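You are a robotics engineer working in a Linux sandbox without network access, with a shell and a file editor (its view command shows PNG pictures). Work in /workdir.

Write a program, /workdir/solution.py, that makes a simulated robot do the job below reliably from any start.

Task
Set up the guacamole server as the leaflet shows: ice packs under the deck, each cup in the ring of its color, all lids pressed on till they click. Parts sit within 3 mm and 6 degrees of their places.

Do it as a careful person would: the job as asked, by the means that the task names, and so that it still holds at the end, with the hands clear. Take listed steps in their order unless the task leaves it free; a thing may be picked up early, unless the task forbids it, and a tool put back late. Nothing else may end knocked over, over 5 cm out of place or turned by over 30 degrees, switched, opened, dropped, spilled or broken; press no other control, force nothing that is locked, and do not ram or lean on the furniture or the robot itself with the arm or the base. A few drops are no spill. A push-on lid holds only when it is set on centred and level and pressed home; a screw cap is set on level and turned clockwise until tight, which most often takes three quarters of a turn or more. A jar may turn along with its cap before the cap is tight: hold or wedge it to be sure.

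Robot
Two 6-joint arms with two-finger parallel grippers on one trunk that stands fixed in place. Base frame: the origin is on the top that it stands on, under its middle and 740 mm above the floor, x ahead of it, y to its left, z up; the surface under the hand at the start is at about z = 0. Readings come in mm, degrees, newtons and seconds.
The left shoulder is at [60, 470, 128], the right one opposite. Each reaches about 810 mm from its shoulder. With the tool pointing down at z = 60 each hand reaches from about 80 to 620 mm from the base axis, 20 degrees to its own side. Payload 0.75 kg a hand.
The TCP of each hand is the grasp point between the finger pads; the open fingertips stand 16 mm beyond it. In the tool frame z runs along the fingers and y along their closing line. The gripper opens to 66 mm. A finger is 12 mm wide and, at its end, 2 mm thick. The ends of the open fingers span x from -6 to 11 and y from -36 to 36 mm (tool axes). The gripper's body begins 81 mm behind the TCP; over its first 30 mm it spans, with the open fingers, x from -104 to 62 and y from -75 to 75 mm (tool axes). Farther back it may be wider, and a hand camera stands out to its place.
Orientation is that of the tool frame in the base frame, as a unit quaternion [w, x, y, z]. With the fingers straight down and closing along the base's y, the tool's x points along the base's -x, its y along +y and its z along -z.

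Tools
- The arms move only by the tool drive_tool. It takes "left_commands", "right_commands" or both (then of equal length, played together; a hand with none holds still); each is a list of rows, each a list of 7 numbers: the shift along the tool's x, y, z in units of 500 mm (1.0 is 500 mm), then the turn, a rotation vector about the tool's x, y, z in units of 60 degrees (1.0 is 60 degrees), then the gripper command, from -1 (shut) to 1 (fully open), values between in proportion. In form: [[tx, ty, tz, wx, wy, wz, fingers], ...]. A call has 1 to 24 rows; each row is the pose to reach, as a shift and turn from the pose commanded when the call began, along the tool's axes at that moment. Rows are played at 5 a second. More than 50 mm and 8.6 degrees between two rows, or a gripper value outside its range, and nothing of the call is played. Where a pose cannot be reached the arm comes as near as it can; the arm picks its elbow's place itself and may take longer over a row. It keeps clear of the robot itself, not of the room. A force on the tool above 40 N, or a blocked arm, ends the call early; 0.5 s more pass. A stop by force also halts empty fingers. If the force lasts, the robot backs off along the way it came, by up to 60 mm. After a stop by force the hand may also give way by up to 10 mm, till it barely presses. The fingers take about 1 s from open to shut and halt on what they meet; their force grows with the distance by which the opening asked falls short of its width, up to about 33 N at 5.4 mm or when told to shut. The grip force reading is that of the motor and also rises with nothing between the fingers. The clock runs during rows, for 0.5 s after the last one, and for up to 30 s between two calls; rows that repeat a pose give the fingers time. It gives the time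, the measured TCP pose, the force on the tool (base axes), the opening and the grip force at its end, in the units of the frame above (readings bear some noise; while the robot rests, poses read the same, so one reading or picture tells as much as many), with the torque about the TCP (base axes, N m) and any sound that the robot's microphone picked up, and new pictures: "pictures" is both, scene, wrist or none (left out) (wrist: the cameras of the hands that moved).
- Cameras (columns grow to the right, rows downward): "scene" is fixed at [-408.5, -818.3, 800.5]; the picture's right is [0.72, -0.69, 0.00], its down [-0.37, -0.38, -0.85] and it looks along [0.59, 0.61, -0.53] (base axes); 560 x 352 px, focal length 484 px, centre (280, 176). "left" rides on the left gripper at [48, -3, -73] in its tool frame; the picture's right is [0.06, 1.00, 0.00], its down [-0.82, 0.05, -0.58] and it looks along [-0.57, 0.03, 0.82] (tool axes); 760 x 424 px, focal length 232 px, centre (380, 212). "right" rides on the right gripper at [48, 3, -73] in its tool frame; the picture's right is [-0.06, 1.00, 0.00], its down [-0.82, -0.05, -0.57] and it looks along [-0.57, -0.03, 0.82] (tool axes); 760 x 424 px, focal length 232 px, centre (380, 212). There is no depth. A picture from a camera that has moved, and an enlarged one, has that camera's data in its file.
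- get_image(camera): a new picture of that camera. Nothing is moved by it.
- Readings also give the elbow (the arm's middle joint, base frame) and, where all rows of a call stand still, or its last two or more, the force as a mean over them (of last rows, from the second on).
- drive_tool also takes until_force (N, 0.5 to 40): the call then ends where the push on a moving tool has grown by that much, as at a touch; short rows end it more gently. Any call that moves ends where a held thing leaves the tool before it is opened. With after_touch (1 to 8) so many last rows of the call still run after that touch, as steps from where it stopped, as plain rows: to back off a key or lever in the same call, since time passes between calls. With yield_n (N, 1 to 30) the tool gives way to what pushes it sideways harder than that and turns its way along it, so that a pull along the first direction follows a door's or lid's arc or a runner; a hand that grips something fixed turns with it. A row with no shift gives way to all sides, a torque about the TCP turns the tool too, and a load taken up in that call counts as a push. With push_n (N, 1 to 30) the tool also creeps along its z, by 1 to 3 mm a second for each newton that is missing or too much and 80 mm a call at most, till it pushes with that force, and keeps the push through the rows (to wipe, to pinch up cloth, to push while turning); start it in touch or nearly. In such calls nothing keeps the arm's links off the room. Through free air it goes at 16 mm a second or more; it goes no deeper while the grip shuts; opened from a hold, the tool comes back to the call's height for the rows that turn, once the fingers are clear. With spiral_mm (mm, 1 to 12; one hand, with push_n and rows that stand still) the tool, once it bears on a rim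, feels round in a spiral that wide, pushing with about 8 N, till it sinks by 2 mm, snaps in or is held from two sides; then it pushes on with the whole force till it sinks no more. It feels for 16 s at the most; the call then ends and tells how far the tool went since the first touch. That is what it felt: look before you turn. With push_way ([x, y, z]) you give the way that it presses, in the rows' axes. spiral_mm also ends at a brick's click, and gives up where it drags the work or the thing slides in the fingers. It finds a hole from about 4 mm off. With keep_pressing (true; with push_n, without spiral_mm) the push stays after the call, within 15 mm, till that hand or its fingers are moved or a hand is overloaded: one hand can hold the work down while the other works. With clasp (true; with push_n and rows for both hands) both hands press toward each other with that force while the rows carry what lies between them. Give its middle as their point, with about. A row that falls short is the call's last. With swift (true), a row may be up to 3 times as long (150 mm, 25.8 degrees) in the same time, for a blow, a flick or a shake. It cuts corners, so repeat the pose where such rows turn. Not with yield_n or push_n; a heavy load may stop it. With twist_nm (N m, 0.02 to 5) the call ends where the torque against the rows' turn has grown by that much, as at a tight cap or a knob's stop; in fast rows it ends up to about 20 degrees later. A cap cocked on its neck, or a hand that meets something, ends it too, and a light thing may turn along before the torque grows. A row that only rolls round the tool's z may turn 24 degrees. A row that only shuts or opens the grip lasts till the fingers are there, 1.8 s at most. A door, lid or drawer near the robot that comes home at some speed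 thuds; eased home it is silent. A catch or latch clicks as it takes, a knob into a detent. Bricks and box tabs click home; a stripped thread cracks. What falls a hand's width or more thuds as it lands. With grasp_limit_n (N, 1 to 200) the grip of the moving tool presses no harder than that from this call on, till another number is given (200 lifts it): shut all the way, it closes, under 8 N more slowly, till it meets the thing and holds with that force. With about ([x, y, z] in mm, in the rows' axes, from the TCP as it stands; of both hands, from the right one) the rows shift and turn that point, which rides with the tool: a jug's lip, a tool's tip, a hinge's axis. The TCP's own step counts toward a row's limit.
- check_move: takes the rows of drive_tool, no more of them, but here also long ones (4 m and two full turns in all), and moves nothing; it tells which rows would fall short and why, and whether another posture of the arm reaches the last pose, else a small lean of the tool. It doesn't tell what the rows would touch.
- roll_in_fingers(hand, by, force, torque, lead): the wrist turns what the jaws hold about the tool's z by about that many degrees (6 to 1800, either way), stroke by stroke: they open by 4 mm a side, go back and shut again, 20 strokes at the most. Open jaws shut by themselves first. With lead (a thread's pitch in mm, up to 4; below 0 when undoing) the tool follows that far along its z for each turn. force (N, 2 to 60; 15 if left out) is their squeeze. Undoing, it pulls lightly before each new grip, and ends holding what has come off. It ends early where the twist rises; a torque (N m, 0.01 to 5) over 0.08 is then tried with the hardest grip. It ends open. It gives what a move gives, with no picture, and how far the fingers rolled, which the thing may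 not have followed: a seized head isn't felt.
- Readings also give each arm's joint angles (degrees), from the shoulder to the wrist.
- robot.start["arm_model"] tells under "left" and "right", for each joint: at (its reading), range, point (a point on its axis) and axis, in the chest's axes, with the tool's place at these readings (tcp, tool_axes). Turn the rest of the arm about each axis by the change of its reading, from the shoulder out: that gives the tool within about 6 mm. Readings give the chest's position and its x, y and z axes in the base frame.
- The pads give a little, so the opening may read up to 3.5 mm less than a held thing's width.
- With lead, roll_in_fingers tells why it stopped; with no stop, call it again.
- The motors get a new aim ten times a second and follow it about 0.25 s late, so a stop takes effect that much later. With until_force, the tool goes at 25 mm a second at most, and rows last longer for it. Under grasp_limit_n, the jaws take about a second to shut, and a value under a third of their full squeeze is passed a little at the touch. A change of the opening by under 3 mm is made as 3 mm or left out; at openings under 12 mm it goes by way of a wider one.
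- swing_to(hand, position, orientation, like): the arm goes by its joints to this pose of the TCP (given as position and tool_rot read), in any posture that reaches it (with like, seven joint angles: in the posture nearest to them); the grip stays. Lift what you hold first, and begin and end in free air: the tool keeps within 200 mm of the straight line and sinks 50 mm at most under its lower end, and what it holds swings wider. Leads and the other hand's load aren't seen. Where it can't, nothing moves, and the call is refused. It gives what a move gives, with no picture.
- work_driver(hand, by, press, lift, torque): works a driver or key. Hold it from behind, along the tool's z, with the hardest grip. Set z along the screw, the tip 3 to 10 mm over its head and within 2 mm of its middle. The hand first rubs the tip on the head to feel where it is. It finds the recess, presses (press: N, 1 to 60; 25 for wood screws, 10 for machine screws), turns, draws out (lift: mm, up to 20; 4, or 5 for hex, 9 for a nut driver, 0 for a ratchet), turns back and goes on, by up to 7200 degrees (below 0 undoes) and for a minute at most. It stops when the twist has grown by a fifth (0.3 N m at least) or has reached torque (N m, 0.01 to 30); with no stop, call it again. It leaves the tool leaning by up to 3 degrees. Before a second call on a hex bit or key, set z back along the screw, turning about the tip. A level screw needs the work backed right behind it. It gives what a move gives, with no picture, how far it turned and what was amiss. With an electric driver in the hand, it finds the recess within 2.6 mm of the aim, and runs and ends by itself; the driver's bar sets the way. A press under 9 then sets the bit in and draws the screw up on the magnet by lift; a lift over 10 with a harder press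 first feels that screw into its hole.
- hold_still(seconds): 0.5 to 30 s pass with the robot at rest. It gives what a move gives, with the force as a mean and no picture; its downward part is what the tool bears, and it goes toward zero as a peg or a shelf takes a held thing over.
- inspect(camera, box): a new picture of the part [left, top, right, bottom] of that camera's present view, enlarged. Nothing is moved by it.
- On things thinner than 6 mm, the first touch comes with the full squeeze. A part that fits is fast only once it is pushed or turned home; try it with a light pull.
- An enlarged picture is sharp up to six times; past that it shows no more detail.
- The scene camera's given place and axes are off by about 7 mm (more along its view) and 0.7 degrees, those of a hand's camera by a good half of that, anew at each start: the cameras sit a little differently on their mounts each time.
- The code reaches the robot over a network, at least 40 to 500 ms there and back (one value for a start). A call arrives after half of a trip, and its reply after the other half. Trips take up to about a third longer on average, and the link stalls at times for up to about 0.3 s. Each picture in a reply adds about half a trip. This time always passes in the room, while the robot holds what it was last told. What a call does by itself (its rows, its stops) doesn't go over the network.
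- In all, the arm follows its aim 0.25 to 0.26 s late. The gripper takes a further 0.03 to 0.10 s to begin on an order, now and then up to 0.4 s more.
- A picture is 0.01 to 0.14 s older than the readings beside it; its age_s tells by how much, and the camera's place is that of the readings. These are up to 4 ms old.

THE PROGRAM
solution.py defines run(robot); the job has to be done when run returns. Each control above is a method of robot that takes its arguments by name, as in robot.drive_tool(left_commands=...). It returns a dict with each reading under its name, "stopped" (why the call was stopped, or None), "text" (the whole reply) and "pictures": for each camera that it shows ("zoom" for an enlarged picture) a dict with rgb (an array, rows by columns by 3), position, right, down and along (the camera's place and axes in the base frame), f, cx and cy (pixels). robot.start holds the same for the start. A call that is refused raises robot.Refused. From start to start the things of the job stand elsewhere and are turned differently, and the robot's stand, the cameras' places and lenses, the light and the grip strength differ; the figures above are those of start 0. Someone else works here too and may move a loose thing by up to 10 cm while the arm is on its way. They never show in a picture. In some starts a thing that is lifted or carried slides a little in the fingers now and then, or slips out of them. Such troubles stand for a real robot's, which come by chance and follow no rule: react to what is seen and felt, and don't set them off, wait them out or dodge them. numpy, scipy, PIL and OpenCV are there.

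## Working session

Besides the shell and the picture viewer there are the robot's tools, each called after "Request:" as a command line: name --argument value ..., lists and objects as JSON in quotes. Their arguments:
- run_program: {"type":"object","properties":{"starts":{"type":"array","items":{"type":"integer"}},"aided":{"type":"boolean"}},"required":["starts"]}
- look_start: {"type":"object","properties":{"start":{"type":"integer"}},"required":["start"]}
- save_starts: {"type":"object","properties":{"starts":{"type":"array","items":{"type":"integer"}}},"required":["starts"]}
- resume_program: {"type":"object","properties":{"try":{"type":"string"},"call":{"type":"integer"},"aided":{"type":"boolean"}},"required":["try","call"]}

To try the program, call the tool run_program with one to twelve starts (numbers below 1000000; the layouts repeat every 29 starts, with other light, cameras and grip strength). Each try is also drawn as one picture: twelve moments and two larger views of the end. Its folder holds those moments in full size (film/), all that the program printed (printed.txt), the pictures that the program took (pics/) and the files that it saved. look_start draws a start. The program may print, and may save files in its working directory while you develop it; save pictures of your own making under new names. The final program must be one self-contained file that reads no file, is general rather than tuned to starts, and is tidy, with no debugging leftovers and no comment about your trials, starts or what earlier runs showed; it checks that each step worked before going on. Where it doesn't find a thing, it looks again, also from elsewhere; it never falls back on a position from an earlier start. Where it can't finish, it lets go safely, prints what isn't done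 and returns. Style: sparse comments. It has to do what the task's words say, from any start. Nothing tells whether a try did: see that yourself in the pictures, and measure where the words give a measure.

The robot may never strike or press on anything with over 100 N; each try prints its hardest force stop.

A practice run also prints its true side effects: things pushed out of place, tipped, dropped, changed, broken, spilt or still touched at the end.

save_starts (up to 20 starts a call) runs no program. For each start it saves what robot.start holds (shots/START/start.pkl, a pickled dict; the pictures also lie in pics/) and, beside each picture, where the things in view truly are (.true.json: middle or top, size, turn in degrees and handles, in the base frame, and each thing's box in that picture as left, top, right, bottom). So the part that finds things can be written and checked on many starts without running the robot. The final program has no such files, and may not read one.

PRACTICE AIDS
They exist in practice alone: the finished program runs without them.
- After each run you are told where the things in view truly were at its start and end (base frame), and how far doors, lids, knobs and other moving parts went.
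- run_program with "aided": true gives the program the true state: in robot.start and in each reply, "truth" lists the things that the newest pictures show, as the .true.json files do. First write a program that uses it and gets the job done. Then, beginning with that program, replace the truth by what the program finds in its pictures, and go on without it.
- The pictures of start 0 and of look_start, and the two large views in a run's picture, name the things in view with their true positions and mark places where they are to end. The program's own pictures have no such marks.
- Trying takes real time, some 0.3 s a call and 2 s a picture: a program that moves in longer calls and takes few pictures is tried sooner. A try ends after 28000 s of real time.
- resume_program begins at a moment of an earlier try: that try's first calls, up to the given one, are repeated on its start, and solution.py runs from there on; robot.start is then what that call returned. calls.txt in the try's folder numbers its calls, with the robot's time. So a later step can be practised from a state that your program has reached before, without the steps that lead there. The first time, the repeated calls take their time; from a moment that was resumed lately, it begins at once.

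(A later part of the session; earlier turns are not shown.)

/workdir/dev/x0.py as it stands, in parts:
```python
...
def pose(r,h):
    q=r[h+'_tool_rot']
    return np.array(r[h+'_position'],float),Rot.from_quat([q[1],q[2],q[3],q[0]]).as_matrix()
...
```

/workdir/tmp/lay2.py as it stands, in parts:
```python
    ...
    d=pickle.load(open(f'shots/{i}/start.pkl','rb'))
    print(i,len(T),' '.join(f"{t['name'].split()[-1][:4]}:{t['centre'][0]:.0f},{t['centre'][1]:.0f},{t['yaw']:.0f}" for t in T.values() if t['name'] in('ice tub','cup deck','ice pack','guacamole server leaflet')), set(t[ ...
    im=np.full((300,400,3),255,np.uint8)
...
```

View /workdir/tmp/a.png

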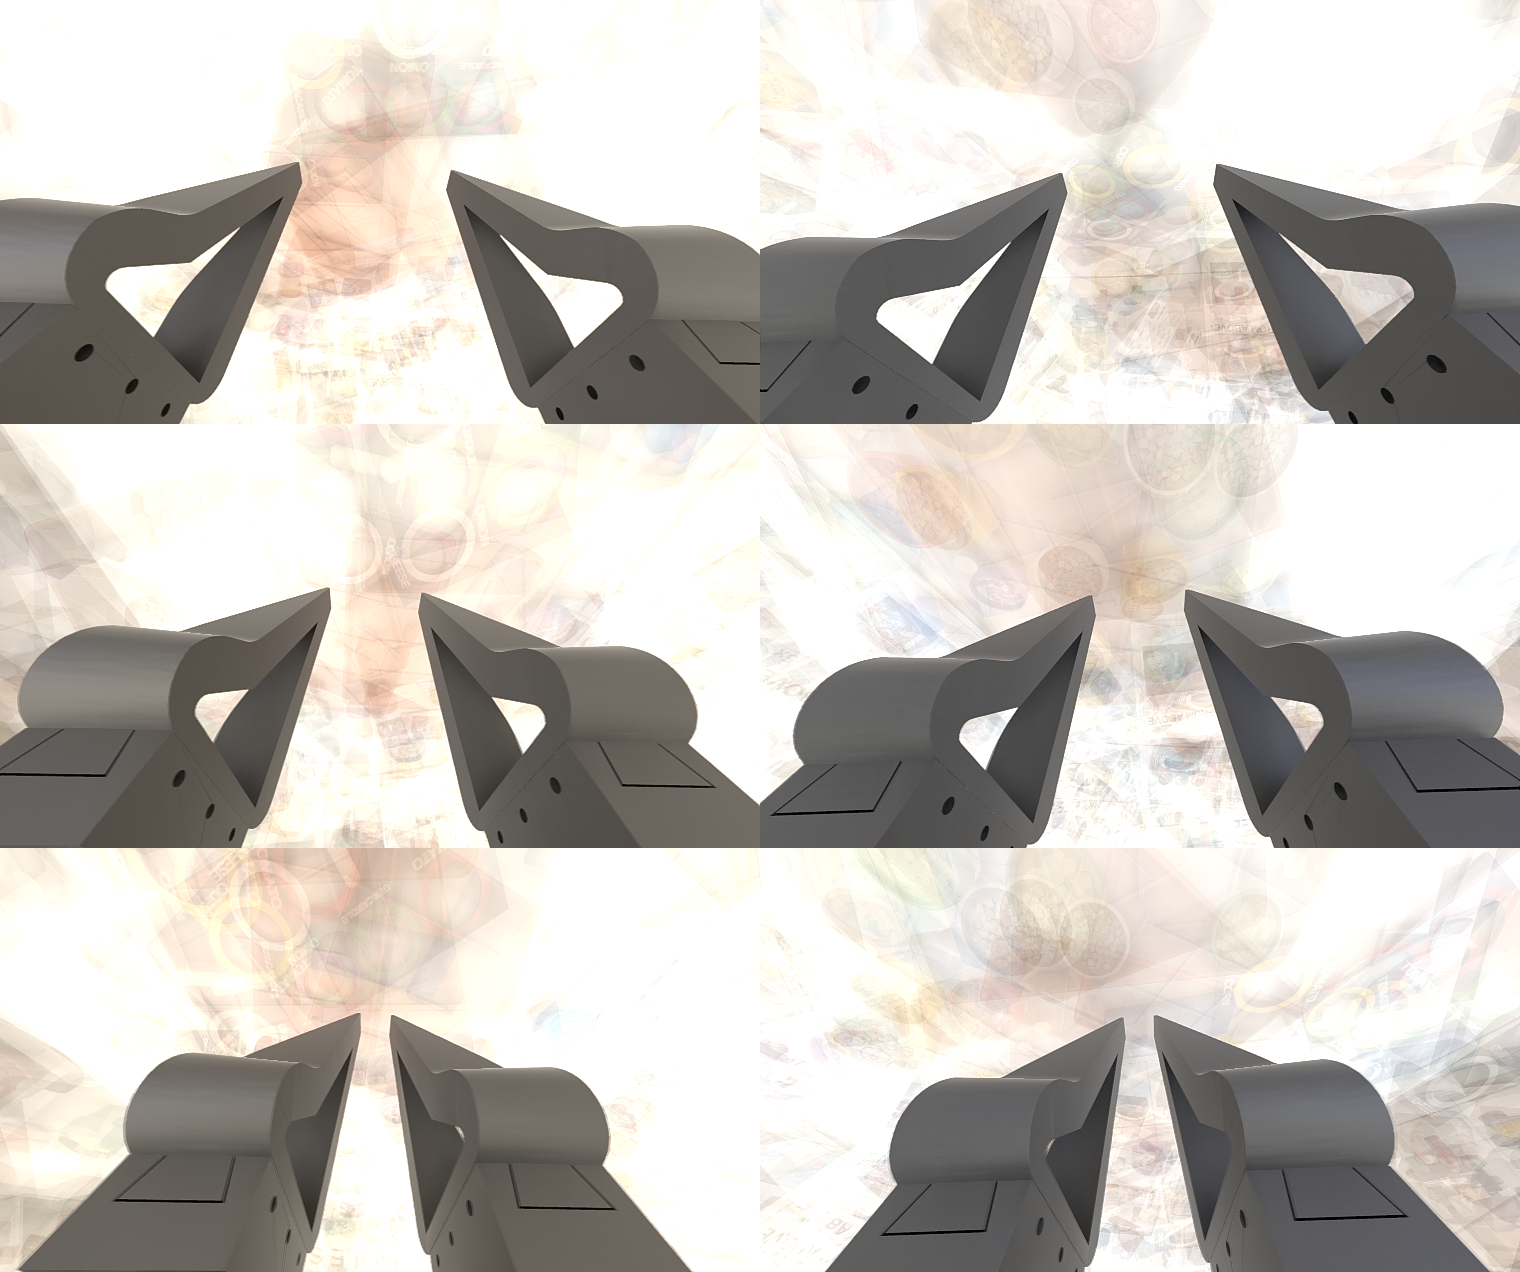

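```bash
cd /workdir && cat > tmp/f2.py <<'E'
import pickle,numpy as np,cv2
from scipy.spatial.transform import Rotation as Rot
from scipy.optimize import least_squares
np.set_printoptions(precision=2,suppress=True)
def mount(r,h):
    q=r[h+'_tool_rot'];R=Rot.from_quat([*q[1:],q[0]]).as_matrix();p=r['pictures'][h]
    return R.T@(p['position']-r[h+'_position']),R.T@np.c_[p['right'],p['down'],p['along']]
r=pickle.load(open('shots/3/start.pkl','rb'));t,R=mount(r,'left')
def pr(P):
    c=(P-t)@R;return c[:2]/c[2]*232.3+[379.5,211.5]
F={'tiptop':[(-66,298,162),(-40,329,164),(-13,360,165),(66,451,170),(40,421,168.5),(13,391,167)],
'tipbot':[(-66,301.5,182),(-40,331,184),(-13,360,185),(66,447,189),(40,418,187.5),(13,390,186)],
'apex':[(-66,282,197),(-40,317,198),(-13,352,200),(66,464,204),(40,430,203),(13,397,202)],
'wbot':[(-66,199,381),(-40,255,383),(-13,311,383),(66,529,385),(40,479,385),(13,430,385)],
'base':[(-66,210,392),(-40,266,392),(-13,321,393),(66,518,396),(40,469,396),(13,421,396)],
'wtop':[(-66,190,262),(-40,247,265),(-13,316,266),(66,548,274),(40,494,272),(13,429,270)],
'neck_in':[(-66,73,304),(-40,172,306),(-13,272,308),(66,648,319),(40,565,317),(13,476,314)],
'neck_out':[(-40,27,305),(-13,130,306),(40,688,319),(13,604,316)],
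'dip':[(-66,188,214),(-40,255,217),(-13,318,220),(66,556,231),(40,497,228),(13,432,224)],
'bumptop_in':[(-66,130,208),(-40,212,211),(-13,300,215),(66,590,227),(40,530,224),(13,450,221)],
'bumptop_out':[(-66,25,198),(-40,110,201),(-13,195,204),(66,680,225),(40,620,223),(13,545,220)],
'bumpside_out':[(-40,18,280),(-13,125,280),(40,697,290),(13,610,288)],
'bumpmid_out':[(-40,45,227),(-13,143,228),(40,675,245),(13,592,241)],
'foot':[(-13,20,420),(13,703,423),(40,800,423)],
}
for k,v in F.items():
    f=lambda x:np.concatenate([pr(np.array([x[0],np.sign(w)*(abs(w)/2+x[1]),x[2]]))-[u,vv] for w,u,vv in v])
    s=least_squares(f,[0,0,-10]);print(k,s.x,np.abs(s.fun).max().round(1))
L=pickle.load(open('runs/003_start3/log.pkl','rb'))
def rect(p,c,yaw,z,sc=3):
    a=np.radians(yaw);u,v=np.meshgrid(np.arange(-140,140,1/sc),-np.arange(-110,110,1/sc))
    P=np.stack([c[0]+np.cos(a)*u-np.sin(a)*v,c[1]+np.sin(a)*u+np.cos(a)*v,0*u+z],-1)
    C=(P-p['position'])@np.c_[p['right'],p['down'],p['along']]
    m=(C[...,:2]/C[...,2:]*p['f']+[p['cx']-.5,p['cy']-.5]).astype(np.float32)
    im=cv2.remap(p['rgb'],m,None,cv2.INTER_CUBIC)[...,::-1].copy()
    for x in range(-120,121,20):
        for y in range(-100,101,20): cv2.circle(im,(int((x+140)*sc),int((110-y)*sc)),2 if x or y else 5,(0,255,255),-1)
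    return im
cv2.imwrite('tmp/a.png',np.hstack([rect(L[5]['pictures']['left'],[193,263],-115,10),rect(L[9]['pictures']['left'],[307,-20],-90,5)]))
E
python3 tmp/f2.py
```

```text
tiptop [ 2.97  1.18 25.85] 6.2
tipbot [-6.86  1.14 25.4 ] 5.2
apex [-3.58  3.16  6.83] 6.7
wbot [-24.07   9.26 -49.06] 8.3
base [-27.09   6.87 -50.38] 8.1
wtop [  6.36   7.27 -37.07] 12.9
neck_in [ 15.04   9.31 -52.9 ] 16.4
neck_out [ 12.72  32.01 -51.55] 14.9
dip [ 16.21   6.35 -32.85] 11.1
bumptop_in [ 21.95   8.25 -38.96] 21.1
bumptop_out [ 22.27  26.9  -37.69] 21.2
bumpside_out [ 17.15  31.75 -49.81] 16.3
bumpmid_out [ 21.11  32.46 -42.87] 18.0
foot [  6.39  39.31 -63.17] 5.8
```

View /workdir/tmp/a.png

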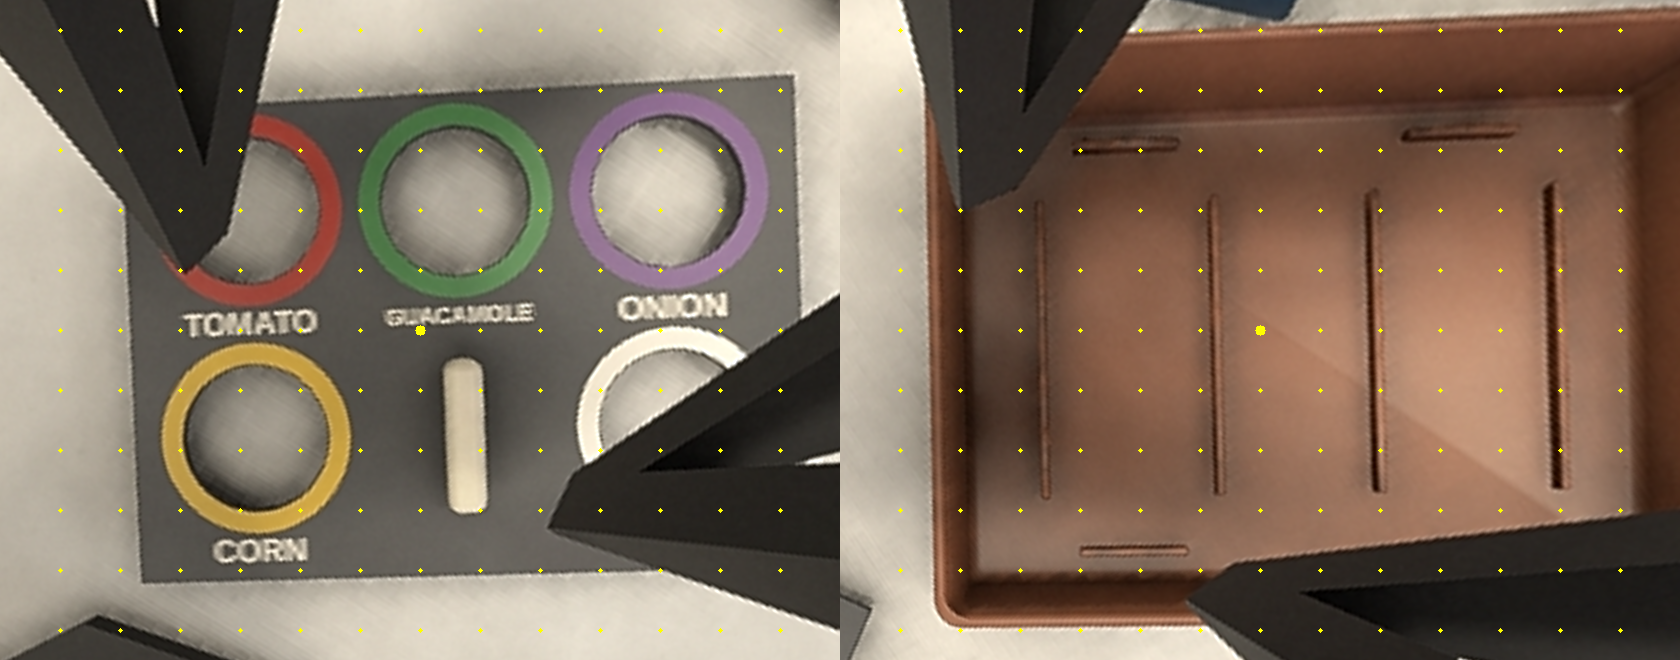

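```bash
cd /workdir && cat > tmp/f3.py <<'E'
import pickle,numpy as np,cv2
from scipy.spatial.transform import Rotation as Rot
from scipy.optimize import least_squares
np.set_printoptions(precision=2,suppress=True,linewidth=200)
def mount(r,h):
    q=r[h+'_tool_rot'];R=Rot.from_quat([*q[1:],q[0]]).as_matrix();p=r['pictures'][h]
    return R.T@(p['position']-r[h+'_position']),R.T@np.c_[p['right'],p['down'],p['along']]
rows=[]
for h in('left','right'):
  A=[]
  for s in range(29):
    r=pickle.load(open(f'shots/{s}/start.pkl','rb'));t,R=mount(r,h)
    A.append(np.r_[t,Rot.from_matrix(R).as_rotvec(degrees=True)])
    if s<12:
        im=r['pictures'][h]['rgb'][...,::-1].copy()
        im=cv2.resize(im,None,fx=1.5,fy=1.5)
        for P in([8.5,33,16],[-3.5,33,16],[8.5,-33,16],[-3.5,-33,16]):
            c=(np.array(P)-t)@R;u=c[:2]/c[2]*232.3+[380,212];cv2.circle(im,tuple((u*1.5).astype(int)),2,(0,0,255),-1)
        rows.append(im[210:330,410:730])
  print(h,np.mean(A,0),np.std(A,0))
cv2.imwrite('tmp/a.png',np.vstack([np.hstack(rows[i:i+4]) for i in range(0,24,4)]))
E
python3 tmp/f3.py
```

```text
left [ 47.67  -2.87 -72.5  -28.08 -26.43  83.61] [0.46 0.56 0.16 0.06 0.08 0.06]
right [ 47.78   2.99 -73.81 -26.83 -28.54  90.25] [0.71 0.59 0.2  0.08 0.09 0.06]
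```

View /workdir/tmp/a.png

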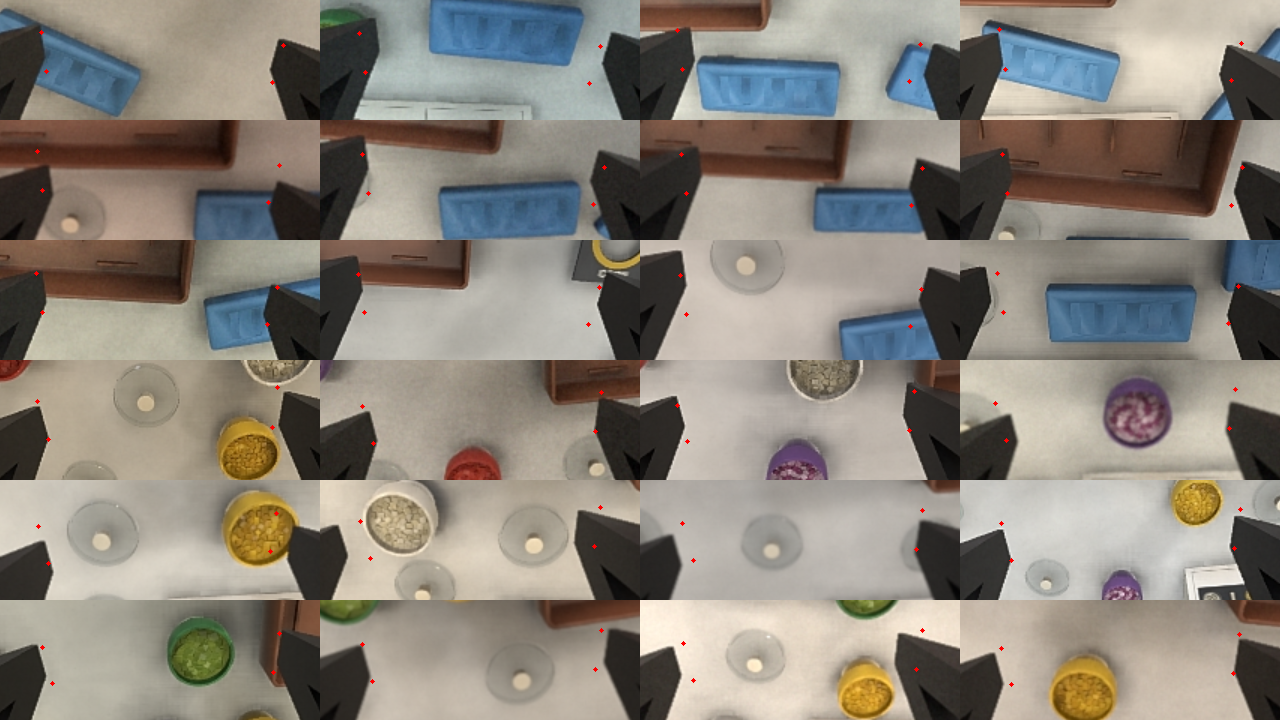

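```bash
cd /workdir && cat > dev/core0.py <<'E'
import cv2,pickle
import numpy as np
from scipy.spatial.transform import Rotation
np.set_printoptions(precision=2,suppress=True,linewidth=200)
def frame(p=(0,0,0),R=None):
    T=np.eye(4);T[:3,3]=p
    if R is not None:T[:3,:3]=R
    return T
def turn(v): return Rotation.from_rotvec(v,degrees=True).as_matrix()
def turn_of(R): return Rotation.from_matrix(R[:3,:3]).as_rotvec(degrees=True)
def apply(T,P): return P@T[:3,:3].T+T[:3,3]
def nudged(T,x): return frame(T[:3,3]+x[:3],turn(x[3:6])@T[:3,:3])
def tool(r,h):
    q=r[h+'_tool_rot'];return frame(r[h+'_position'],Rotation.from_quat([*q[1:],q[0]]).as_matrix())
def campose(p): return frame(p['position'],Rotation.from_matrix(np.c_[p['right'],p['down'],p['along']]).as_matrix())
inv=np.linalg.inv
class Shot:
    def __init__(s,pic):
        s.rgb=pic['rgb'];s.img=cv2.GaussianBlur(s.rgb.astype(np.float32),(0,0),0.7);s.f=pic['f'];s.c=np.array([pic['cx']-.5,pic['cy']-.5]);s.pose=campose(pic)
        s.free=np.zeros(s.rgb.shape[:2],np.uint8);s.free[3:-3,3:-3]=1
    def project(s,P,T=None):
        T=s.pose if T is None else T
        c=(P-T[:3,3])@T[:3,:3];return c[...,:2]/np.maximum(c[...,2:],1)*s.f+s.c
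    def ok(s,u): return sample(s.free,u[None],cv2.INTER_NEAREST)[0]>0
def sample(img,u,how=cv2.INTER_LINEAR): return cv2.remap(img,np.clip(u,-9,9999).astype(np.float32),None,how)
def find(shot,P,Tn,S,C,reach,least=5):
    u=shot.project(P);t=shot.project(P+0.2*Tn)-u;t/=np.linalg.norm(t,axis=1,keepdims=True)+1e-9
    n=np.c_[-t[:,1],t[:,0]];n*=np.where(((shot.project(P+0.2*S)-u)*n).sum(1)<0,-1,1)[:,None]
    o=np.arange(-reach-1.5,reach+1.51,0.5)
    line=u[:,None]+o[:,None]*n[:,None]
    prof=sum(sample(shot.img,line+k*t[:,None],cv2.INTER_CUBIC) for k in(-1.,0,1.))/3
    d=prof[:,4:]-prof[:,:-4];o=o[2:-2]
    g=np.linalg.norm(d,axis=2)
    good=(np.einsum('nkc,nc->nk',d/(prof[:,2:-2]+15),C)>=0)&(sample(shot.free,line[:,2:-2],cv2.INTER_NEAREST)>0)
    m=g[:,1:-1];peak=(m>=g[:,:-2])&(m>g[:,2:])&good[:,1:-1]&(m>least)
    sc=peak*np.sqrt(m)*np.exp(-0.5*(o[1:-1]/reach)**2)
    k=sc.argmax(1);i=np.arange(len(k));a,b,c=g[i,k],g[i,k+1],g[i,k+2]
    off=o[k+1]+0.25*(a-c)/np.minimum(a-2*b+c,-1e-6)
    ok=(sc[i,k]>0)&shot.ok(u)
    return u+np.where(ok,off,0)[:,None]*n,n,ok,b
E
cat > tmp/f4.py <<'E'
import sys;sys.path.insert(0,'dev')
from core0 import *
from scipy.optimize import least_squares
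src=open('tmp/f2.py').read();exec(src[src.index('F={'):src.index('for k,v in F')])
F['cross']=[(-66,135,202),(-40,188,204),(-13,248,207),(66,610,225),(40,556,221),(13,500,218)]
F['wleft']=[(-66,108,292),(-40,198,292),(66,620,305),(40,542,303)]
r=pickle.load(open('shots/3/start.pkl','rb'));M=inv(tool(r,'left'))@campose(r['pictures']['left']);sh=Shot(r['pictures']['left'])
K=list(F)
def side(x,w): return x*[1,np.sign(w),1]+[0,w/2,0]
def f(x):
    T=nudged(M,x[:6]);V=x[6:].reshape(-1,3)
    return np.concatenate([(sh.project(side(V[i],w),T)-[u,v])*(1 if i<4 else .2) for i,k in enumerate(K) for w,u,v in F[k]]+[x[:3]/4,x[3:6]/.4,[(V[0,2]-16)/.5,(V[0,0]+V[1,0]-5)/2]])
s=least_squares(f,np.r_[np.zeros(6),np.tile([0,0,-10],len(K))]);print(s.x[:6]);V=dict(zip(K,s.x[6:].reshape(-1,3)))
for k in K:print(k,V[k])
pickle.dump((V,nudged(M,s.x[:6])),open('tmp/V.pkl','wb'));print(np.abs(s.fun[:48]).max())
E
python3 tmp/f4.py
```

```text
[ 1.98  1.46 -4.52 -0.49 -0.    0.22]
tiptop [ 7.28  0.01 16.07]
tipbot [-2.53  0.17 16.59]
apex [ 0.58  2.11 -1.1 ]
wbot [-19.98   8.31 -54.24]
base [-23.05   6.05 -55.48]
wtop [  9.88   6.15 -42.9 ]
neck_in [ 18.11   8.17 -58.05]
neck_out [ 17.68  27.88 -57.84]
dip [ 19.25   5.34 -38.73]
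bumptop_in [ 25.08   6.84 -44.99]
bumptop_out [ 25.42  24.49 -43.8 ]
bumpside_out [ 21.82  27.5  -56.32]
bumpmid_out [ 25.72  27.63 -50.35]
foot [ 14.83  31.5  -69.28]
cross [ 16.98  23.42 -32.16]
wleft [ 17.07   6.89 -55.18]
2.3447921736145076
```

```bash
cd /workdir && cat > tmp/f5.py <<'E'
import sys;sys.path.insert(0,'dev')
from core0 import *
from scipy.optimize import least_squares
V,_=pickle.load(open('tmp/V.pkl','rb'))
mix=lambda a,b,t:a+(b-a)*t
A=V['tiptop']+[0,1,0]
SEG=np.array([[mix(A,V['cross'],.03),mix(A,V['cross'],.85)],[mix(V['tiptop'],V['tipbot'],.25),mix(V['tiptop'],V['tipbot'],.75)],[mix(V['tipbot'],V['base'],.05),mix(V['tipbot'],V['base'],.92)],
 [V['bumptop_out']+[0,-7,0],V['bumptop_out']+[0,-1,0]],[mix(V['wleft'],V['wbot'],.02),mix(V['wleft'],V['wbot'],.27)],[mix(V['wtop'],V['apex'],.03),mix(V['wtop'],V['apex'],.3)]])
SIDE=np.array([[-1,0,0],[0,1,0],[0,1,0],[-1,0,-1],[0,0,-1],[1,1,0.]])
NS=[16,3,16,5,6,6]
def pts(SEG,w):
    P=[];T=[];S=[]
    for sg in(-1,1):
        for i in range(6 if w>60 else 4):
            m=np.array([1,sg,1]);a,b=SEG[i]*m+[0,sg*w/2,0]
            P.append(np.linspace(a,b,NS[i]));T.append(np.tile((b-a)/np.linalg.norm(b-a),(NS[i],1)));S.append(np.tile(SIDE[i]*m,(NS[i],1)))
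    return map(np.vstack,(P,T,S))
views=[];M0=[];key={}
for s in range(29):
    r=pickle.load(open(f'shots/{s}/start.pkl','rb'))
    for h in('left','right'):
        key[s,h]=len(M0);M0.append(inv(tool(r,h))@campose(r['pictures'][h]));views.append((key[s,h],Shot(r['pictures'][h]),66.))
X=np.zeros((58,6))
g=np.arange(-9,9.1,1.5);G=np.stack(np.meshgrid(g,g,g),-1).reshape(-1,3)
for k,sh,w in views:
    P,T,S=pts(SEG,w);sh.pose=M0[k];_,n,_,_=find(sh,P,T,S,0*P,3)
    D=cv2.GaussianBlur(np.clip((85-sh.img.max(2))/30,0,1),(0,0),3)
    u=sh.project(P[None]-G[:,None]);sc=(sample(D,u+4*n)-sample(D,u-4*n)).mean(1);X[k,:3]=G[sc.argmax()]
for s in(3,7,18):
    for r in pickle.load(open(f'runs/005_start{s}/log.pkl','rb'))[::3]:
        if r.get('tag')=='pic': h=r['hand'];views.append((key[s,h],Shot(r['pictures'][h]),r[h+'_gripper_width']))
S0=SEG.copy()
for it,reach in enumerate((9,6,4,3,2,2)):
    obs=[]
    for k,sh,w in views:
        P,T,S=pts(SEG,w);sh.pose=nudged(M0[k],X[k]);obs.append(find(sh,P,T,S,-np.ones_like(P),reach,60))
    def res(v,x,SEG):
        k,sh,w=views[v];u,n,ok,_=obs[v];P=next(pts(SEG,w));return ((sh.project(P,nudged(M0[k],x))-u)*n).sum(1)[ok]
    for _ in range(2):
        N=58*6+36;H=np.zeros((N,N));b=np.zeros(N);E=[]
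        for v,(k,sh,w) in enumerate(views):
            r0=res(v,X[k],SEG);E.append(np.sqrt(np.median(r0**2)))
            J=np.array([(res(v,X[k]+1e-3*e,SEG)-r0)/1e-3 for e in np.eye(6)]+[(res(v,X[k],SEG+1e-3*e.reshape(6,2,3))-r0)/1e-3 for e in np.eye(36)]).T
            W=1/(1+(r0/(reach/4))**2)/.5**2;idx=np.r_[6*k:6*k+6,348:384];H[np.ix_(idx,idx)]+=J.T@(W[:,None]*J);b[idx]-=J.T@(W*r0)
        pw=np.r_[np.tile([1/2.5**2]*3+[1/.3**2]*3,58),np.full(36,1/2.**2)]
        H+=np.diag(pw);b-=pw*np.r_[X.ravel(),(SEG-S0).ravel()]
        d=np.linalg.solve(H,b);X+=d[:348].reshape(-1,6);SEG=SEG+d[348:].reshape(6,2,3)
    print(reach,np.mean(E[:58]),np.max(E[:58]),np.mean(E[58:]))
print(X.mean(0),X.std(0),np.abs(X).max(0));print(X[::2].mean(0),X[1::2].mean(0));print(SEG.reshape(6,6).round(2).tolist())
for v in range(58,len(views),4):
    k,sh,w=views[v];r=res(v,X[k],SEG);print(k,w,np.median(r).round(2),np.std(r).round(2),end=' | ')
pickle.dump((SEG,{k:nudged(M0[i],X[i]) for k,i in key.items()}),open('tmp/mounts.pkl','wb'))
print(X[key[3,'left']])
E
time python3 tmp/f5.py
```

```text
9 0.22680539529327126 0.9230185272106416 0.18397154328639542
6 0.19063050295585163 0.8413341300461025 0.16523147234546984
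4 0.13221133607538513 0.7384166303926696 0.13926482250495476
3 0.1270176106068599 0.6885061835719161 0.13393401703246335
2 0.12141945731051146 0.6673831402761616 0.12726922648419733
2 0.11709082231006757 0.5873247632442383 0.12428432720572899
[ 0.01  0.09 -0.1  -0.06 -0.   -0.04] [3.11 2.54 3.72 0.28 0.28 0.24] [ 7.08  8.54 10.29  0.6   0.6   0.48]
[-0.47 -0.26 -1.01 -0.14 -0.03 -0.08] [0.5  0.44 0.81 0.01 0.03 0.01]
[[8.73, 2.78, 15.37, 16.97, 20.11, -24.99], [4.81, -0.06, 16.12, -0.04, -0.12, 15.99], [-2.34, 0.29, 12.46, -24.68, 6.54, -48.61], [24.87, 17.44, -42.7, 25.0, 23.42, -42.24], [16.45, 7.68, -55.16, 7.14, 7.52, -55.23], [9.29, 7.4, -41.41, 7.11, 6.26, -30.06]]
6 13.0 -0.01 0.15 | 6 13.6 0.12 0.16 | 6 12.8 -0.05 0.18 | 7 66.0 -0.11 0.31 | 7 65.8 -0.14 0.24 | 14 13.0 -0.03 0.37 | 14 13.0 0.04 0.15 | 14 13.0 0.01 0.11 | 15 65.8 0.08 0.18 | 15 65.8 0.07 0.16 | 36 13.1 0.05 0.25 | 36 13.1 0.02 0.38 | 36 13.1 0.05 0.4 | 37 66.0 -0.03 0.17 | 37 65.5 -0.05 0.22 | [ 2.66  1.38 -5.22 -0.47  0.6   0.09]
real	0m21.209s
user	0m20.538s
sys	0m0.901s
```

```bash
cd /workdir && cat >> dev/core0.py <<'E'
FP=[np.array([(8.5,0,16),(8.5,2.5,16),(-2,0,16),(-28,7,-57),(19,24,-33),(19,6,-38)]),np.array([(25,7,-44),(25,25,-42),(25.5,29,-47),(22,30,-56),(15,34,-69),(-28,7,-57),(-20,7,-72)])]
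def hide(sh,M,w):
    m=np.zeros_like(sh.free)
    for sg in(-1,1):
        for P in FP: cv2.fillConvexPoly(m,cv2.convexHull(np.clip(sh.project(P*[1,sg,1]+[0,sg*w/2,0],M),-9000,9000).astype(np.int32)),1)
    sh.free[cv2.dilate(m,np.ones((9,9)))>0]=0
def seg(a,b,S,C,step=6):
    a,b=np.array(a,float),np.array(b,float);L=np.linalg.norm(b-a);n=step if step>9 else max(2,int(L/step))
    return np.c_[np.linspace(a,b,n),np.tile(np.r_[(b-a)/L,S,C],(n,1))]
def circ(c,r,sg,C,n=32):
    a=np.arange(n)*2*np.pi/n;e=np.c_[np.cos(a),np.sin(a),0*a]
    return np.c_[c+r*e,np.c_[-e[:,1],e[:,0],0*a],sg*e,np.tile(C,(n,1))]
def boxsil(hx,hy,z0,z1,cam,C,rv=5,rt=0,rb=0,low=True):
    E=[]
    for k,(h,l) in enumerate(((hx,hy),(hy,hx))):
        for sg in(-1,1):
            e=np.eye(3)[k]*sg;t=np.eye(3)[1-k]*(l-rv-2);top=cam@e<h;r=rt if top else rb
            if not top and not low: continue
            c=np.array([h-r,z1-r if top else z0+r]);d=np.array([cam@e,cam[2]])-c;d/=np.linalg.norm(d);n=np.array([d[1],-d[0]]);p=c+r*n
            p=p[0]*e+[0,0,p[1]];E.append(seg(p-t,p+t,-(n[0]*e+[0,0,n[1]]),C,24))
    return np.vstack(E)
def draw(sh,obs,sc=1):
    im=cv2.resize(sh.rgb[...,::-1],None,fx=sc,fy=sc).copy()
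    for u,ok in obs:
        for p,o in zip(u,ok):
            if abs(p).max()<2000: cv2.circle(im,tuple(((p+.5)*sc).astype(int)),1,(0,255,0) if o else(0,0,255),-1)
    return im
E
cat > tmp/g1.py <<'E'
import sys;sys.path.insert(0,'dev')
from core0 import *
import json
SEG,MO=pickle.load(open('tmp/mounts.pkl','rb'))
names=['zt','px','y1','y2','ro','ri','dhx','dhy','thx','thy','tz','tbx','phx','phy','pr']
P0=np.array([10,72,40,-38,32,24.5,115,83,115,83,50,0,26,65,4.])
def model(name,q,cam):
    q=dict(zip(names,q))
    if name=='cup deck':
        E=[boxsil(q['dhx'],q['dhy'],0,q['zt'],cam,[-1,-1,-1],low=False)]
        for c,C in(((-q['px'],q['y1']),[1,-.5,-.5]),((0,q['y1']),[-.5,1,-.5]),((q['px'],q['y1']),[.5,0,1]),((-q['px'],q['y2']),[1,1,-.5]),((q['px'],q['y2']),[1,1,1])):
            E.append(circ([*c,q['zt']],q['ro'],-1,C))
        return np.vstack(E)
    if name=='ice tub': return boxsil(q['thx'],q['thy'],0,q['tz'],cam,[0,-1,-1],rv=8,rt=1,low=False)
    if name=='ice pack': return boxsil(q['phx'],q['phy'],0,20,cam,[-1,0,.5],rv=5,rt=q['pr'],rb=q['pr'],low=False)
g=np.arange(-6,6.1,.5);G=np.stack(np.meshgrid(g,g,np.arange(-6,6.1,2)),-1).reshape(-1,3);GR=turn(G)
shots=[];OB={}
for s in(3,7,18):
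    TT=[t for t in json.load(open(f'shots/{s}/pics/000_scene.true.json'))['things'] if t['name'] in('ice tub','cup deck','ice pack')]
    OB[s]=[(t['name'],frame([*t['centre'][:2],0],turn([0,0,t['yaw']]))) for t in TT]
    for r in pickle.load(open(f'runs/005_start{s}/log.pkl','rb')):
        if r.get('tag')!='pic':continue
        h=r['hand'];sh=Shot(r['pictures'][h]);M=MO[s,h];hide(sh,M,r[h+'_gripper_width']);sh.pose=tool(r,h)@M;sh.nom=sh.pose.copy();sh.s=s;sh.h=h;sh.r={k:v for k,v in r.items() if k!='pictures'};shots.append(sh)
def world(sh,q,dob=None):
    out=[]
    for i,(nm,T) in enumerate(OB[sh.s]):
        E=model(nm,q,apply(inv(T),sh.eye))
        if dob is not None: T=nudged(T,[dob[i,0],dob[i,1],0,0,0,dob[i,2]])
        out.append(np.c_[apply(T,E[:,:3]),E[:,3:6]@T[:3,:3].T,E[:,6:9]@T[:3,:3].T,E[:,9:]])
    return np.vstack(out)
for sh in shots:
    sh.eye=sh.pose[:3,3].copy();E=world(sh,P0);_,n,_,_=find(sh,*np.split(E,4,1),3);k=sh.ok(sh.project(E[:,:3]));E=E[k];n=n[k]
    B=np.log(cv2.GaussianBlur(sh.img,(0,0),2.5)+15);c=apply(inv(sh.pose),E[:,:3])@GR;u=c[...,:2]/c[...,2:]*sh.f+sh.c
    sc=(np.clip(((sample(B,u+2.5*n)-sample(B,u-2.5*n))*E[:,9:]).sum(2),-.1,.5)*sample(cv2.erode(sh.free,np.ones((9,9))),u,0)).sum(1)
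    sh.pose=sh.pose@frame(R=GR[sc.argmax()])
q=P0.copy();DO={s:np.zeros((4,3)) for s in OB};nq=len(q)
for it,reach in enumerate((12,8,5,3,3,2,2,2)):
    N=nq+36;H=np.zeros((N,N));b=np.zeros(N);back=[];err=[]
    for sh in shots:
        sh.eye=sh.pose[:3,3].copy();E=world(sh,q,DO[sh.s]);u,n,ok,_=find(sh,*np.split(E,4,1),reach,10);sh.obs=(sh.project(E[:,:3]),ok)
        f=lambda P,T:((sh.project(P[:,:3],T)-u)*n).sum(1)[ok]
        r0=f(E,sh.pose);Jc=np.array([(f(E,nudged(sh.pose,e*1e-3))-r0)*1e3 for e in np.eye(6)]).T
        Jg=np.zeros((len(r0),N));si=list(OB).index(sh.s)
        if it>2:
            for j in range(nq): Jg[:,j]=(f(world(sh,q+1e-4*np.eye(nq)[j],DO[sh.s]),sh.pose)-r0)*1e4
            for j in range(12): Jg[:,nq+12*si+j]=(f(world(sh,q,DO[sh.s]+1e-3*np.eye(12)[j].reshape(4,3)),sh.pose)-r0)*1e3
        W=1/(1+(r0/(reach/5))**2)/.7**2;pw=np.array([1/15**2]*3+[1/4**2]*3);x0=np.r_[sh.pose[:3,3]-sh.nom[:3,3],turn_of(sh.pose@inv(sh.nom))]
        A=inv(Jc.T@(W[:,None]*Jc)+np.diag(pw));Bm=Jc.T@(W[:,None]*Jg);bc=-Jc.T@(W*r0)-pw*x0
        H+=Jg.T@(W[:,None]*Jg)-Bm.T@A@Bm;b+=-Jg.T@(W*r0)-Bm.T@A@bc;back.append((A,Bm,bc));sh.cov=A;sh.err=np.median(np.abs(r0)) if len(r0) else 9;sh.frac=(np.abs(r0)<.7).sum()/max(1,sh.ok(sh.obs[0]).sum())
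    pw=np.r_[np.full(nq,1/2**2),np.full(36,1/.3**2)];H+=np.diag(pw);b-=pw*np.r_[q-P0,np.concatenate([d.ravel() for d in DO.values()])]
    d=np.linalg.solve(H,b);q+=d[:nq]
    for i,s in enumerate(OB):DO[s]+=d[nq+12*i:nq+12*i+12].reshape(4,3)
    for sh,(A,Bm,bc) in zip(shots,back): sh.pose=nudged(sh.pose,A@(bc-Bm@d))
    print(reach,np.median([s.err for s in shots]),np.percentile([s.frac for s in shots],[2,10,50]))
print(dict(zip(names,q.round(2).tolist())));print(DO)
out=[]
for sh in shots:
    T=sh.pose@inv(MO[sh.s,sh.h]);out.append(dict(s=sh.s,h=sh.h,r=sh.r,T=T,cam=sh.pose,cov=sh.cov,frac=sh.frac,M=MO[sh.s,sh.h]))
pickle.dump(out,open('tmp/cal.pkl','wb'))
for o in out[:60:3]:
    T0=tool(o['r'],o['h']);print(o['h'][0],np.array(o['r'][o['h']+'_joint angles']).round(),o['T'][:3,3]-T0[:3,3],turn_of(o['T']@inv(T0)),np.sqrt(np.diag(o['cov']))[[0,2,3]],round(o['frac'],2))
cv2.imwrite('tmp/a.png',np.vstack([np.hstack([draw(s,[s.obs]) for s in(shots[i],shots[i+7])]) for i in(2,18,46)]))
E
time python3 tmp/g1.py
```

```text
Traceback (most recent call last):
  File "/workdir/tmp/g1.py", line 34, in <module>
    sc=(np.clip(((sample(B,u+2.5*n)-sample(B,u-2.5*n))*E[:,9:]).sum(2),-.1,.5)*sample(cv2.erode(sh.free,np.ones((9,9))),u,0)).sum(1)
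                  ~~~~~~^^^^^^^^^^^
  File "/workdir/dev/core0.py", line 25, in sample
    def sample(img,u,how=cv2.INTER_LINEAR): return cv2.remap(img,np.clip(u,-9,9999).astype(np.float32),None,how)
                                                   ~~~~~~~~~^^^^^^^^^^^^^^^^^^^^^^^^^^^^^^^^^^^^^^^^^^^^^^^^^^^^
cv2.error: OpenCV(4.12.0) /io/opencv/modules/imgproc/src/imgwarp.cpp:1703: error: (-215:Assertion failed) !_map1.empty() in function 'remap'


real	0m9.448s
user	0m9.221s
sys	0m1.416s
```

View /workdir/tmp/a.png

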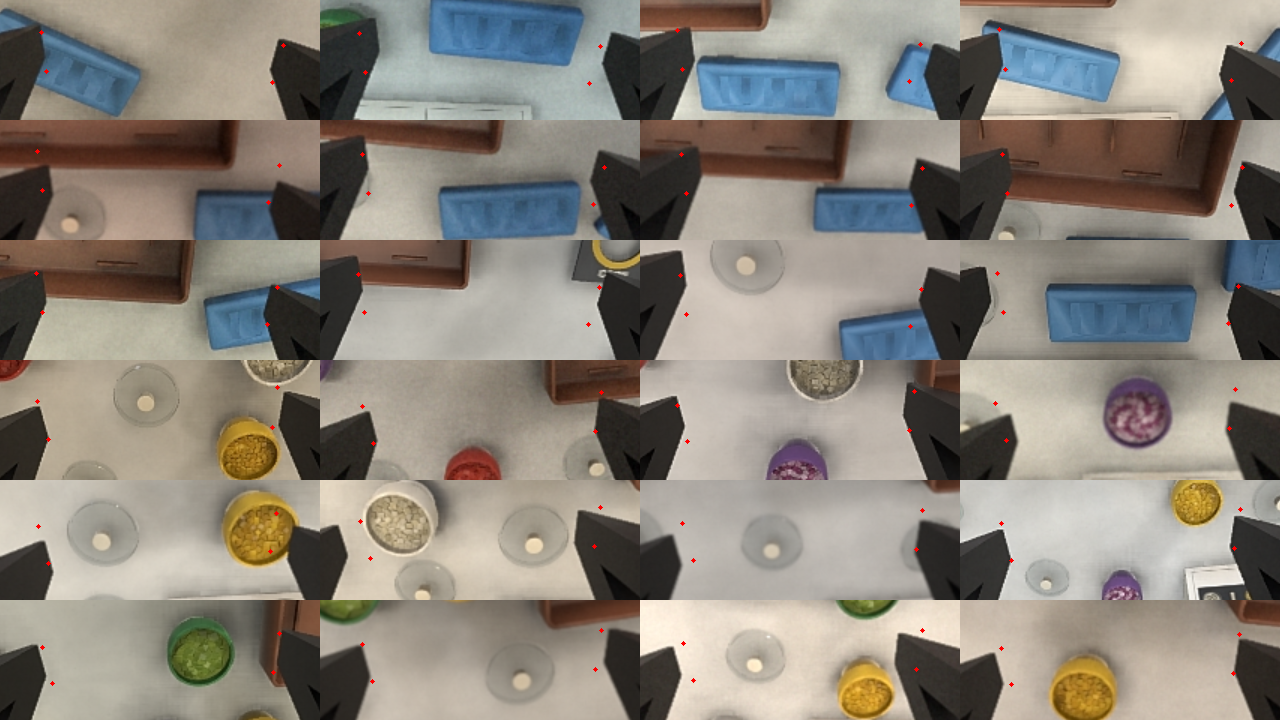

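```bash
cd /workdir && python3 - <<'E'
s=open('tmp/g1.py').read()
s=s.replace("'tbx'","'cr'").replace("115,83,50,0,26","115,83,50,28.4,26")
s=s.replace("    if name=='ice tub':","""    if name.endswith(' cup'):
        E=circ([0,0,46],q['cr'],-1,{'g':[-1,0,-1],'r':[0,-1,-1],'p':[-.5,-1,0],'y':[0,0,-1],'w':[.3,.3,.3]}[name[0]],40)
        return E[(-E[:,6:9]@cam)<28]
    if name=='ice tub':""")
s=s.replace("in('ice tub','cup deck','ice pack')]","in('ice tub','cup deck','ice pack') or t['name'].endswith(' cup')]")
s=s.replace("np.zeros((4,3))","np.zeros((9,3))").replace("nq+36","nq+81").replace("range(12)","range(27)").replace("12*si","27*si").replace("np.eye(12)[j].reshape(4,3)","np.eye(27)[j].reshape(9,3)").replace("np.full(36","np.full(81").replace("d[nq+12*i:nq+12*i+12].reshape(4,3)","d[nq+27*i:nq+27*i+27].reshape(9,3)")
s=s.replace("if it>2:","if it in(3,5,6):")
open('tmp/g1.py','w').write(s)
E
time python3 tmp/g1.py
```

```text
12 1.9021715890461 [0.04 0.1  0.21]
8 0.7478713741192653 [0.16 0.24 0.47]
5 0.5818196758342564 [0.18 0.31 0.56]
3 0.4272812543955459 [0.22 0.38 0.59]
3 0.2921909777244008 [0.37 0.45 0.72]
2 0.44106331966919754 [0.25 0.33 0.58]
2 0.2177202223533992 [0.35 0.46 0.68]
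2 0.18812249595633318 [0.37 0.52 0.74]
{'zt': 10.0, 'px': 72.0, 'y1': 40.0, 'y2': -38.0, 'ro': 32.0, 'ri': 24.5, 'dhx': 115.0, 'dhy': 83.0, 'thx': 115.0, 'thy': 83.0, 'tz': 50.0, 'cr': 28.4, 'phx': 26.0, 'phy': 65.0, 'pr': 4.0}
{3: array([[ 0.,  0.,  0.],
       [-0.,  0.,  0.],
       [ 0., -0.,  0.],
       [ 0.,  0.,  0.],
       [ 0.,  0.,  0.],
       [ 0., -0.,  0.],
       [ 0.,  0.,  0.],
       [ 0.,  0.,  0.],
       [ 0.,  0.,  0.]]), 7: array([[ 0.,  0.,  0.],
       [ 0.,  0.,  0.],
       [ 0.,  0.,  0.],
       [ 0.,  0.,  0.],
       [ 0.,  0., -0.],
       [ 0.,  0.,  0.],
       [ 0.,  0.,  0.],
       [ 0.,  0.,  0.],
       [ 0.,  0.,  0.]]), 18: array([[ 0.,  0.,  0.],
       [ 0.,  0.,  0.],
       [ 0.,  0.,  0.],
       [ 0.,  0.,  0.],
       [ 0.,  0.,  0.],
       [ 0.,  0.,  0.],
       [-0.,  0.,  0.],
       [ 0.,  0.,  0.],
       [ 0.,  0.,  0.]])}
l [ 40. -10.   0. 117.  13.  70. -78.] [ 2.68  3.84 -1.32] [ 2.07  0.08 -2.23] [0.38 0.23 0.04] 0.55
l [ 70.  -6.   0. 110.  -9.  77.  46.] [3.08 5.56 0.17] [ 1.94 -1.48 -1.5 ] [0.28 0.3  0.06] 0.85
l [ 88. -16.   0. 117. -18.  70.  66.] [5.53 4.8  0.09] [ 1.55 -2.02 -1.14] [0.5  0.57 0.07] 0.77
l [ 20. -26.   0. 129.  14.  71. -52.] [ 1.72  2.73 -1.3 ] [ 1.91  0.76 -2.12] [0.4  0.3  0.04] 0.67
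l [72. 22.  0. 78. -4. 74. 33.] [ 5.15  4.38 -0.14] [ 1.84 -1.31 -1.38] [0.34 0.27 0.03] 0.92
l [ 62.  38.   0.  48.  -9.  96. -24.] [3.65 3.31 1.19] [ 1.98 -0.66 -0.98] [0.27 0.16 0.03] 0.97
l [64. 32.  0. 68. -1. 86. -7.] [4.15 4.21 0.51] [ 1.94 -0.77 -1.58] [0.24 0.22 0.05] 0.97
l [70. 13.  0. 88. -3. 79. 40.] [3.82 4.46 1.58] [ 1.82 -0.96 -1.35] [0.35 0.4  0.05] 0.72
l [66. 41.  0. 44. 11. 95. 51.] [ 2.88  3.01 -1.15] [ 1.92 -1.37 -1.06] [0.39 0.11 0.06] 0.78
l [ 66.  41.   0.  52. -22.  92. -59.] [3.34 4.79 1.13] [ 1.34 -1.21 -1.03] [0.33 0.15 0.08] 0.67
r [31. 12.  0. 83.  5. 87. 59.] [0.08 0.42 1.56] [-0.81 -1.93  2.43] [0.4  0.58 0.28] 0.95
r [ 24.  -7.   0. 114.  13.  91.  50.] [5.68 2.47 5.02] [-1.61  1.04  1.78] [3.41 0.73 0.83] 0.92
r [ 46. -17.   0. 124.   0.  74.  -4.] [2.07 0.62 0.73] [-0.22 -1.59  2.77] [0.38 0.25 0.05] 0.95
r [ 13. -10.   0. 112.  21.  68. -62.] [-1.11 -0.52 -0.22] [-1.53 -1.9   2.25] [0.35 0.29 0.04] 0.89
r [ 40.  14.   0.  91.  17.  77. -76.] [-0.86 -0.27  0.07] [-0.16 -2.27  2.57] [0.49 0.36 0.05] 0.59
r [56. 25.  0. 80. -6. 54. 33.] [-0.65  2.74  2.89] [-0.28 -2.02  2.72] [0.26 0.21 0.06] 0.74
r [ 66.  -0.   0.  99.   4.  63. -33.] [-1.93  2.95  3.96] [-0.05 -2.12  2.21] [0.69 0.66 0.09] 0.7
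r [66. 31.  0. 60. -3. 71. -6.] [-0.79  3.4   3.78] [-0.12 -1.9   2.38] [0.36 0.24 0.06] 0.72
r [ 64.  37.   0.  58.  17.  70. -41.] [-1.95  2.65  2.24] [ 0.25 -2.19  2.08] [0.3  0.29 0.05] 0.67
r [ 63.  18.   0.  77.  14.  72. -68.] [-0.54  2.32  2.27] [ 0.14 -2.04  2.17] [0.35 0.48 0.08] 0.77
real	0m49.771s
user	1m24.215s
sys	0m1.434s
```

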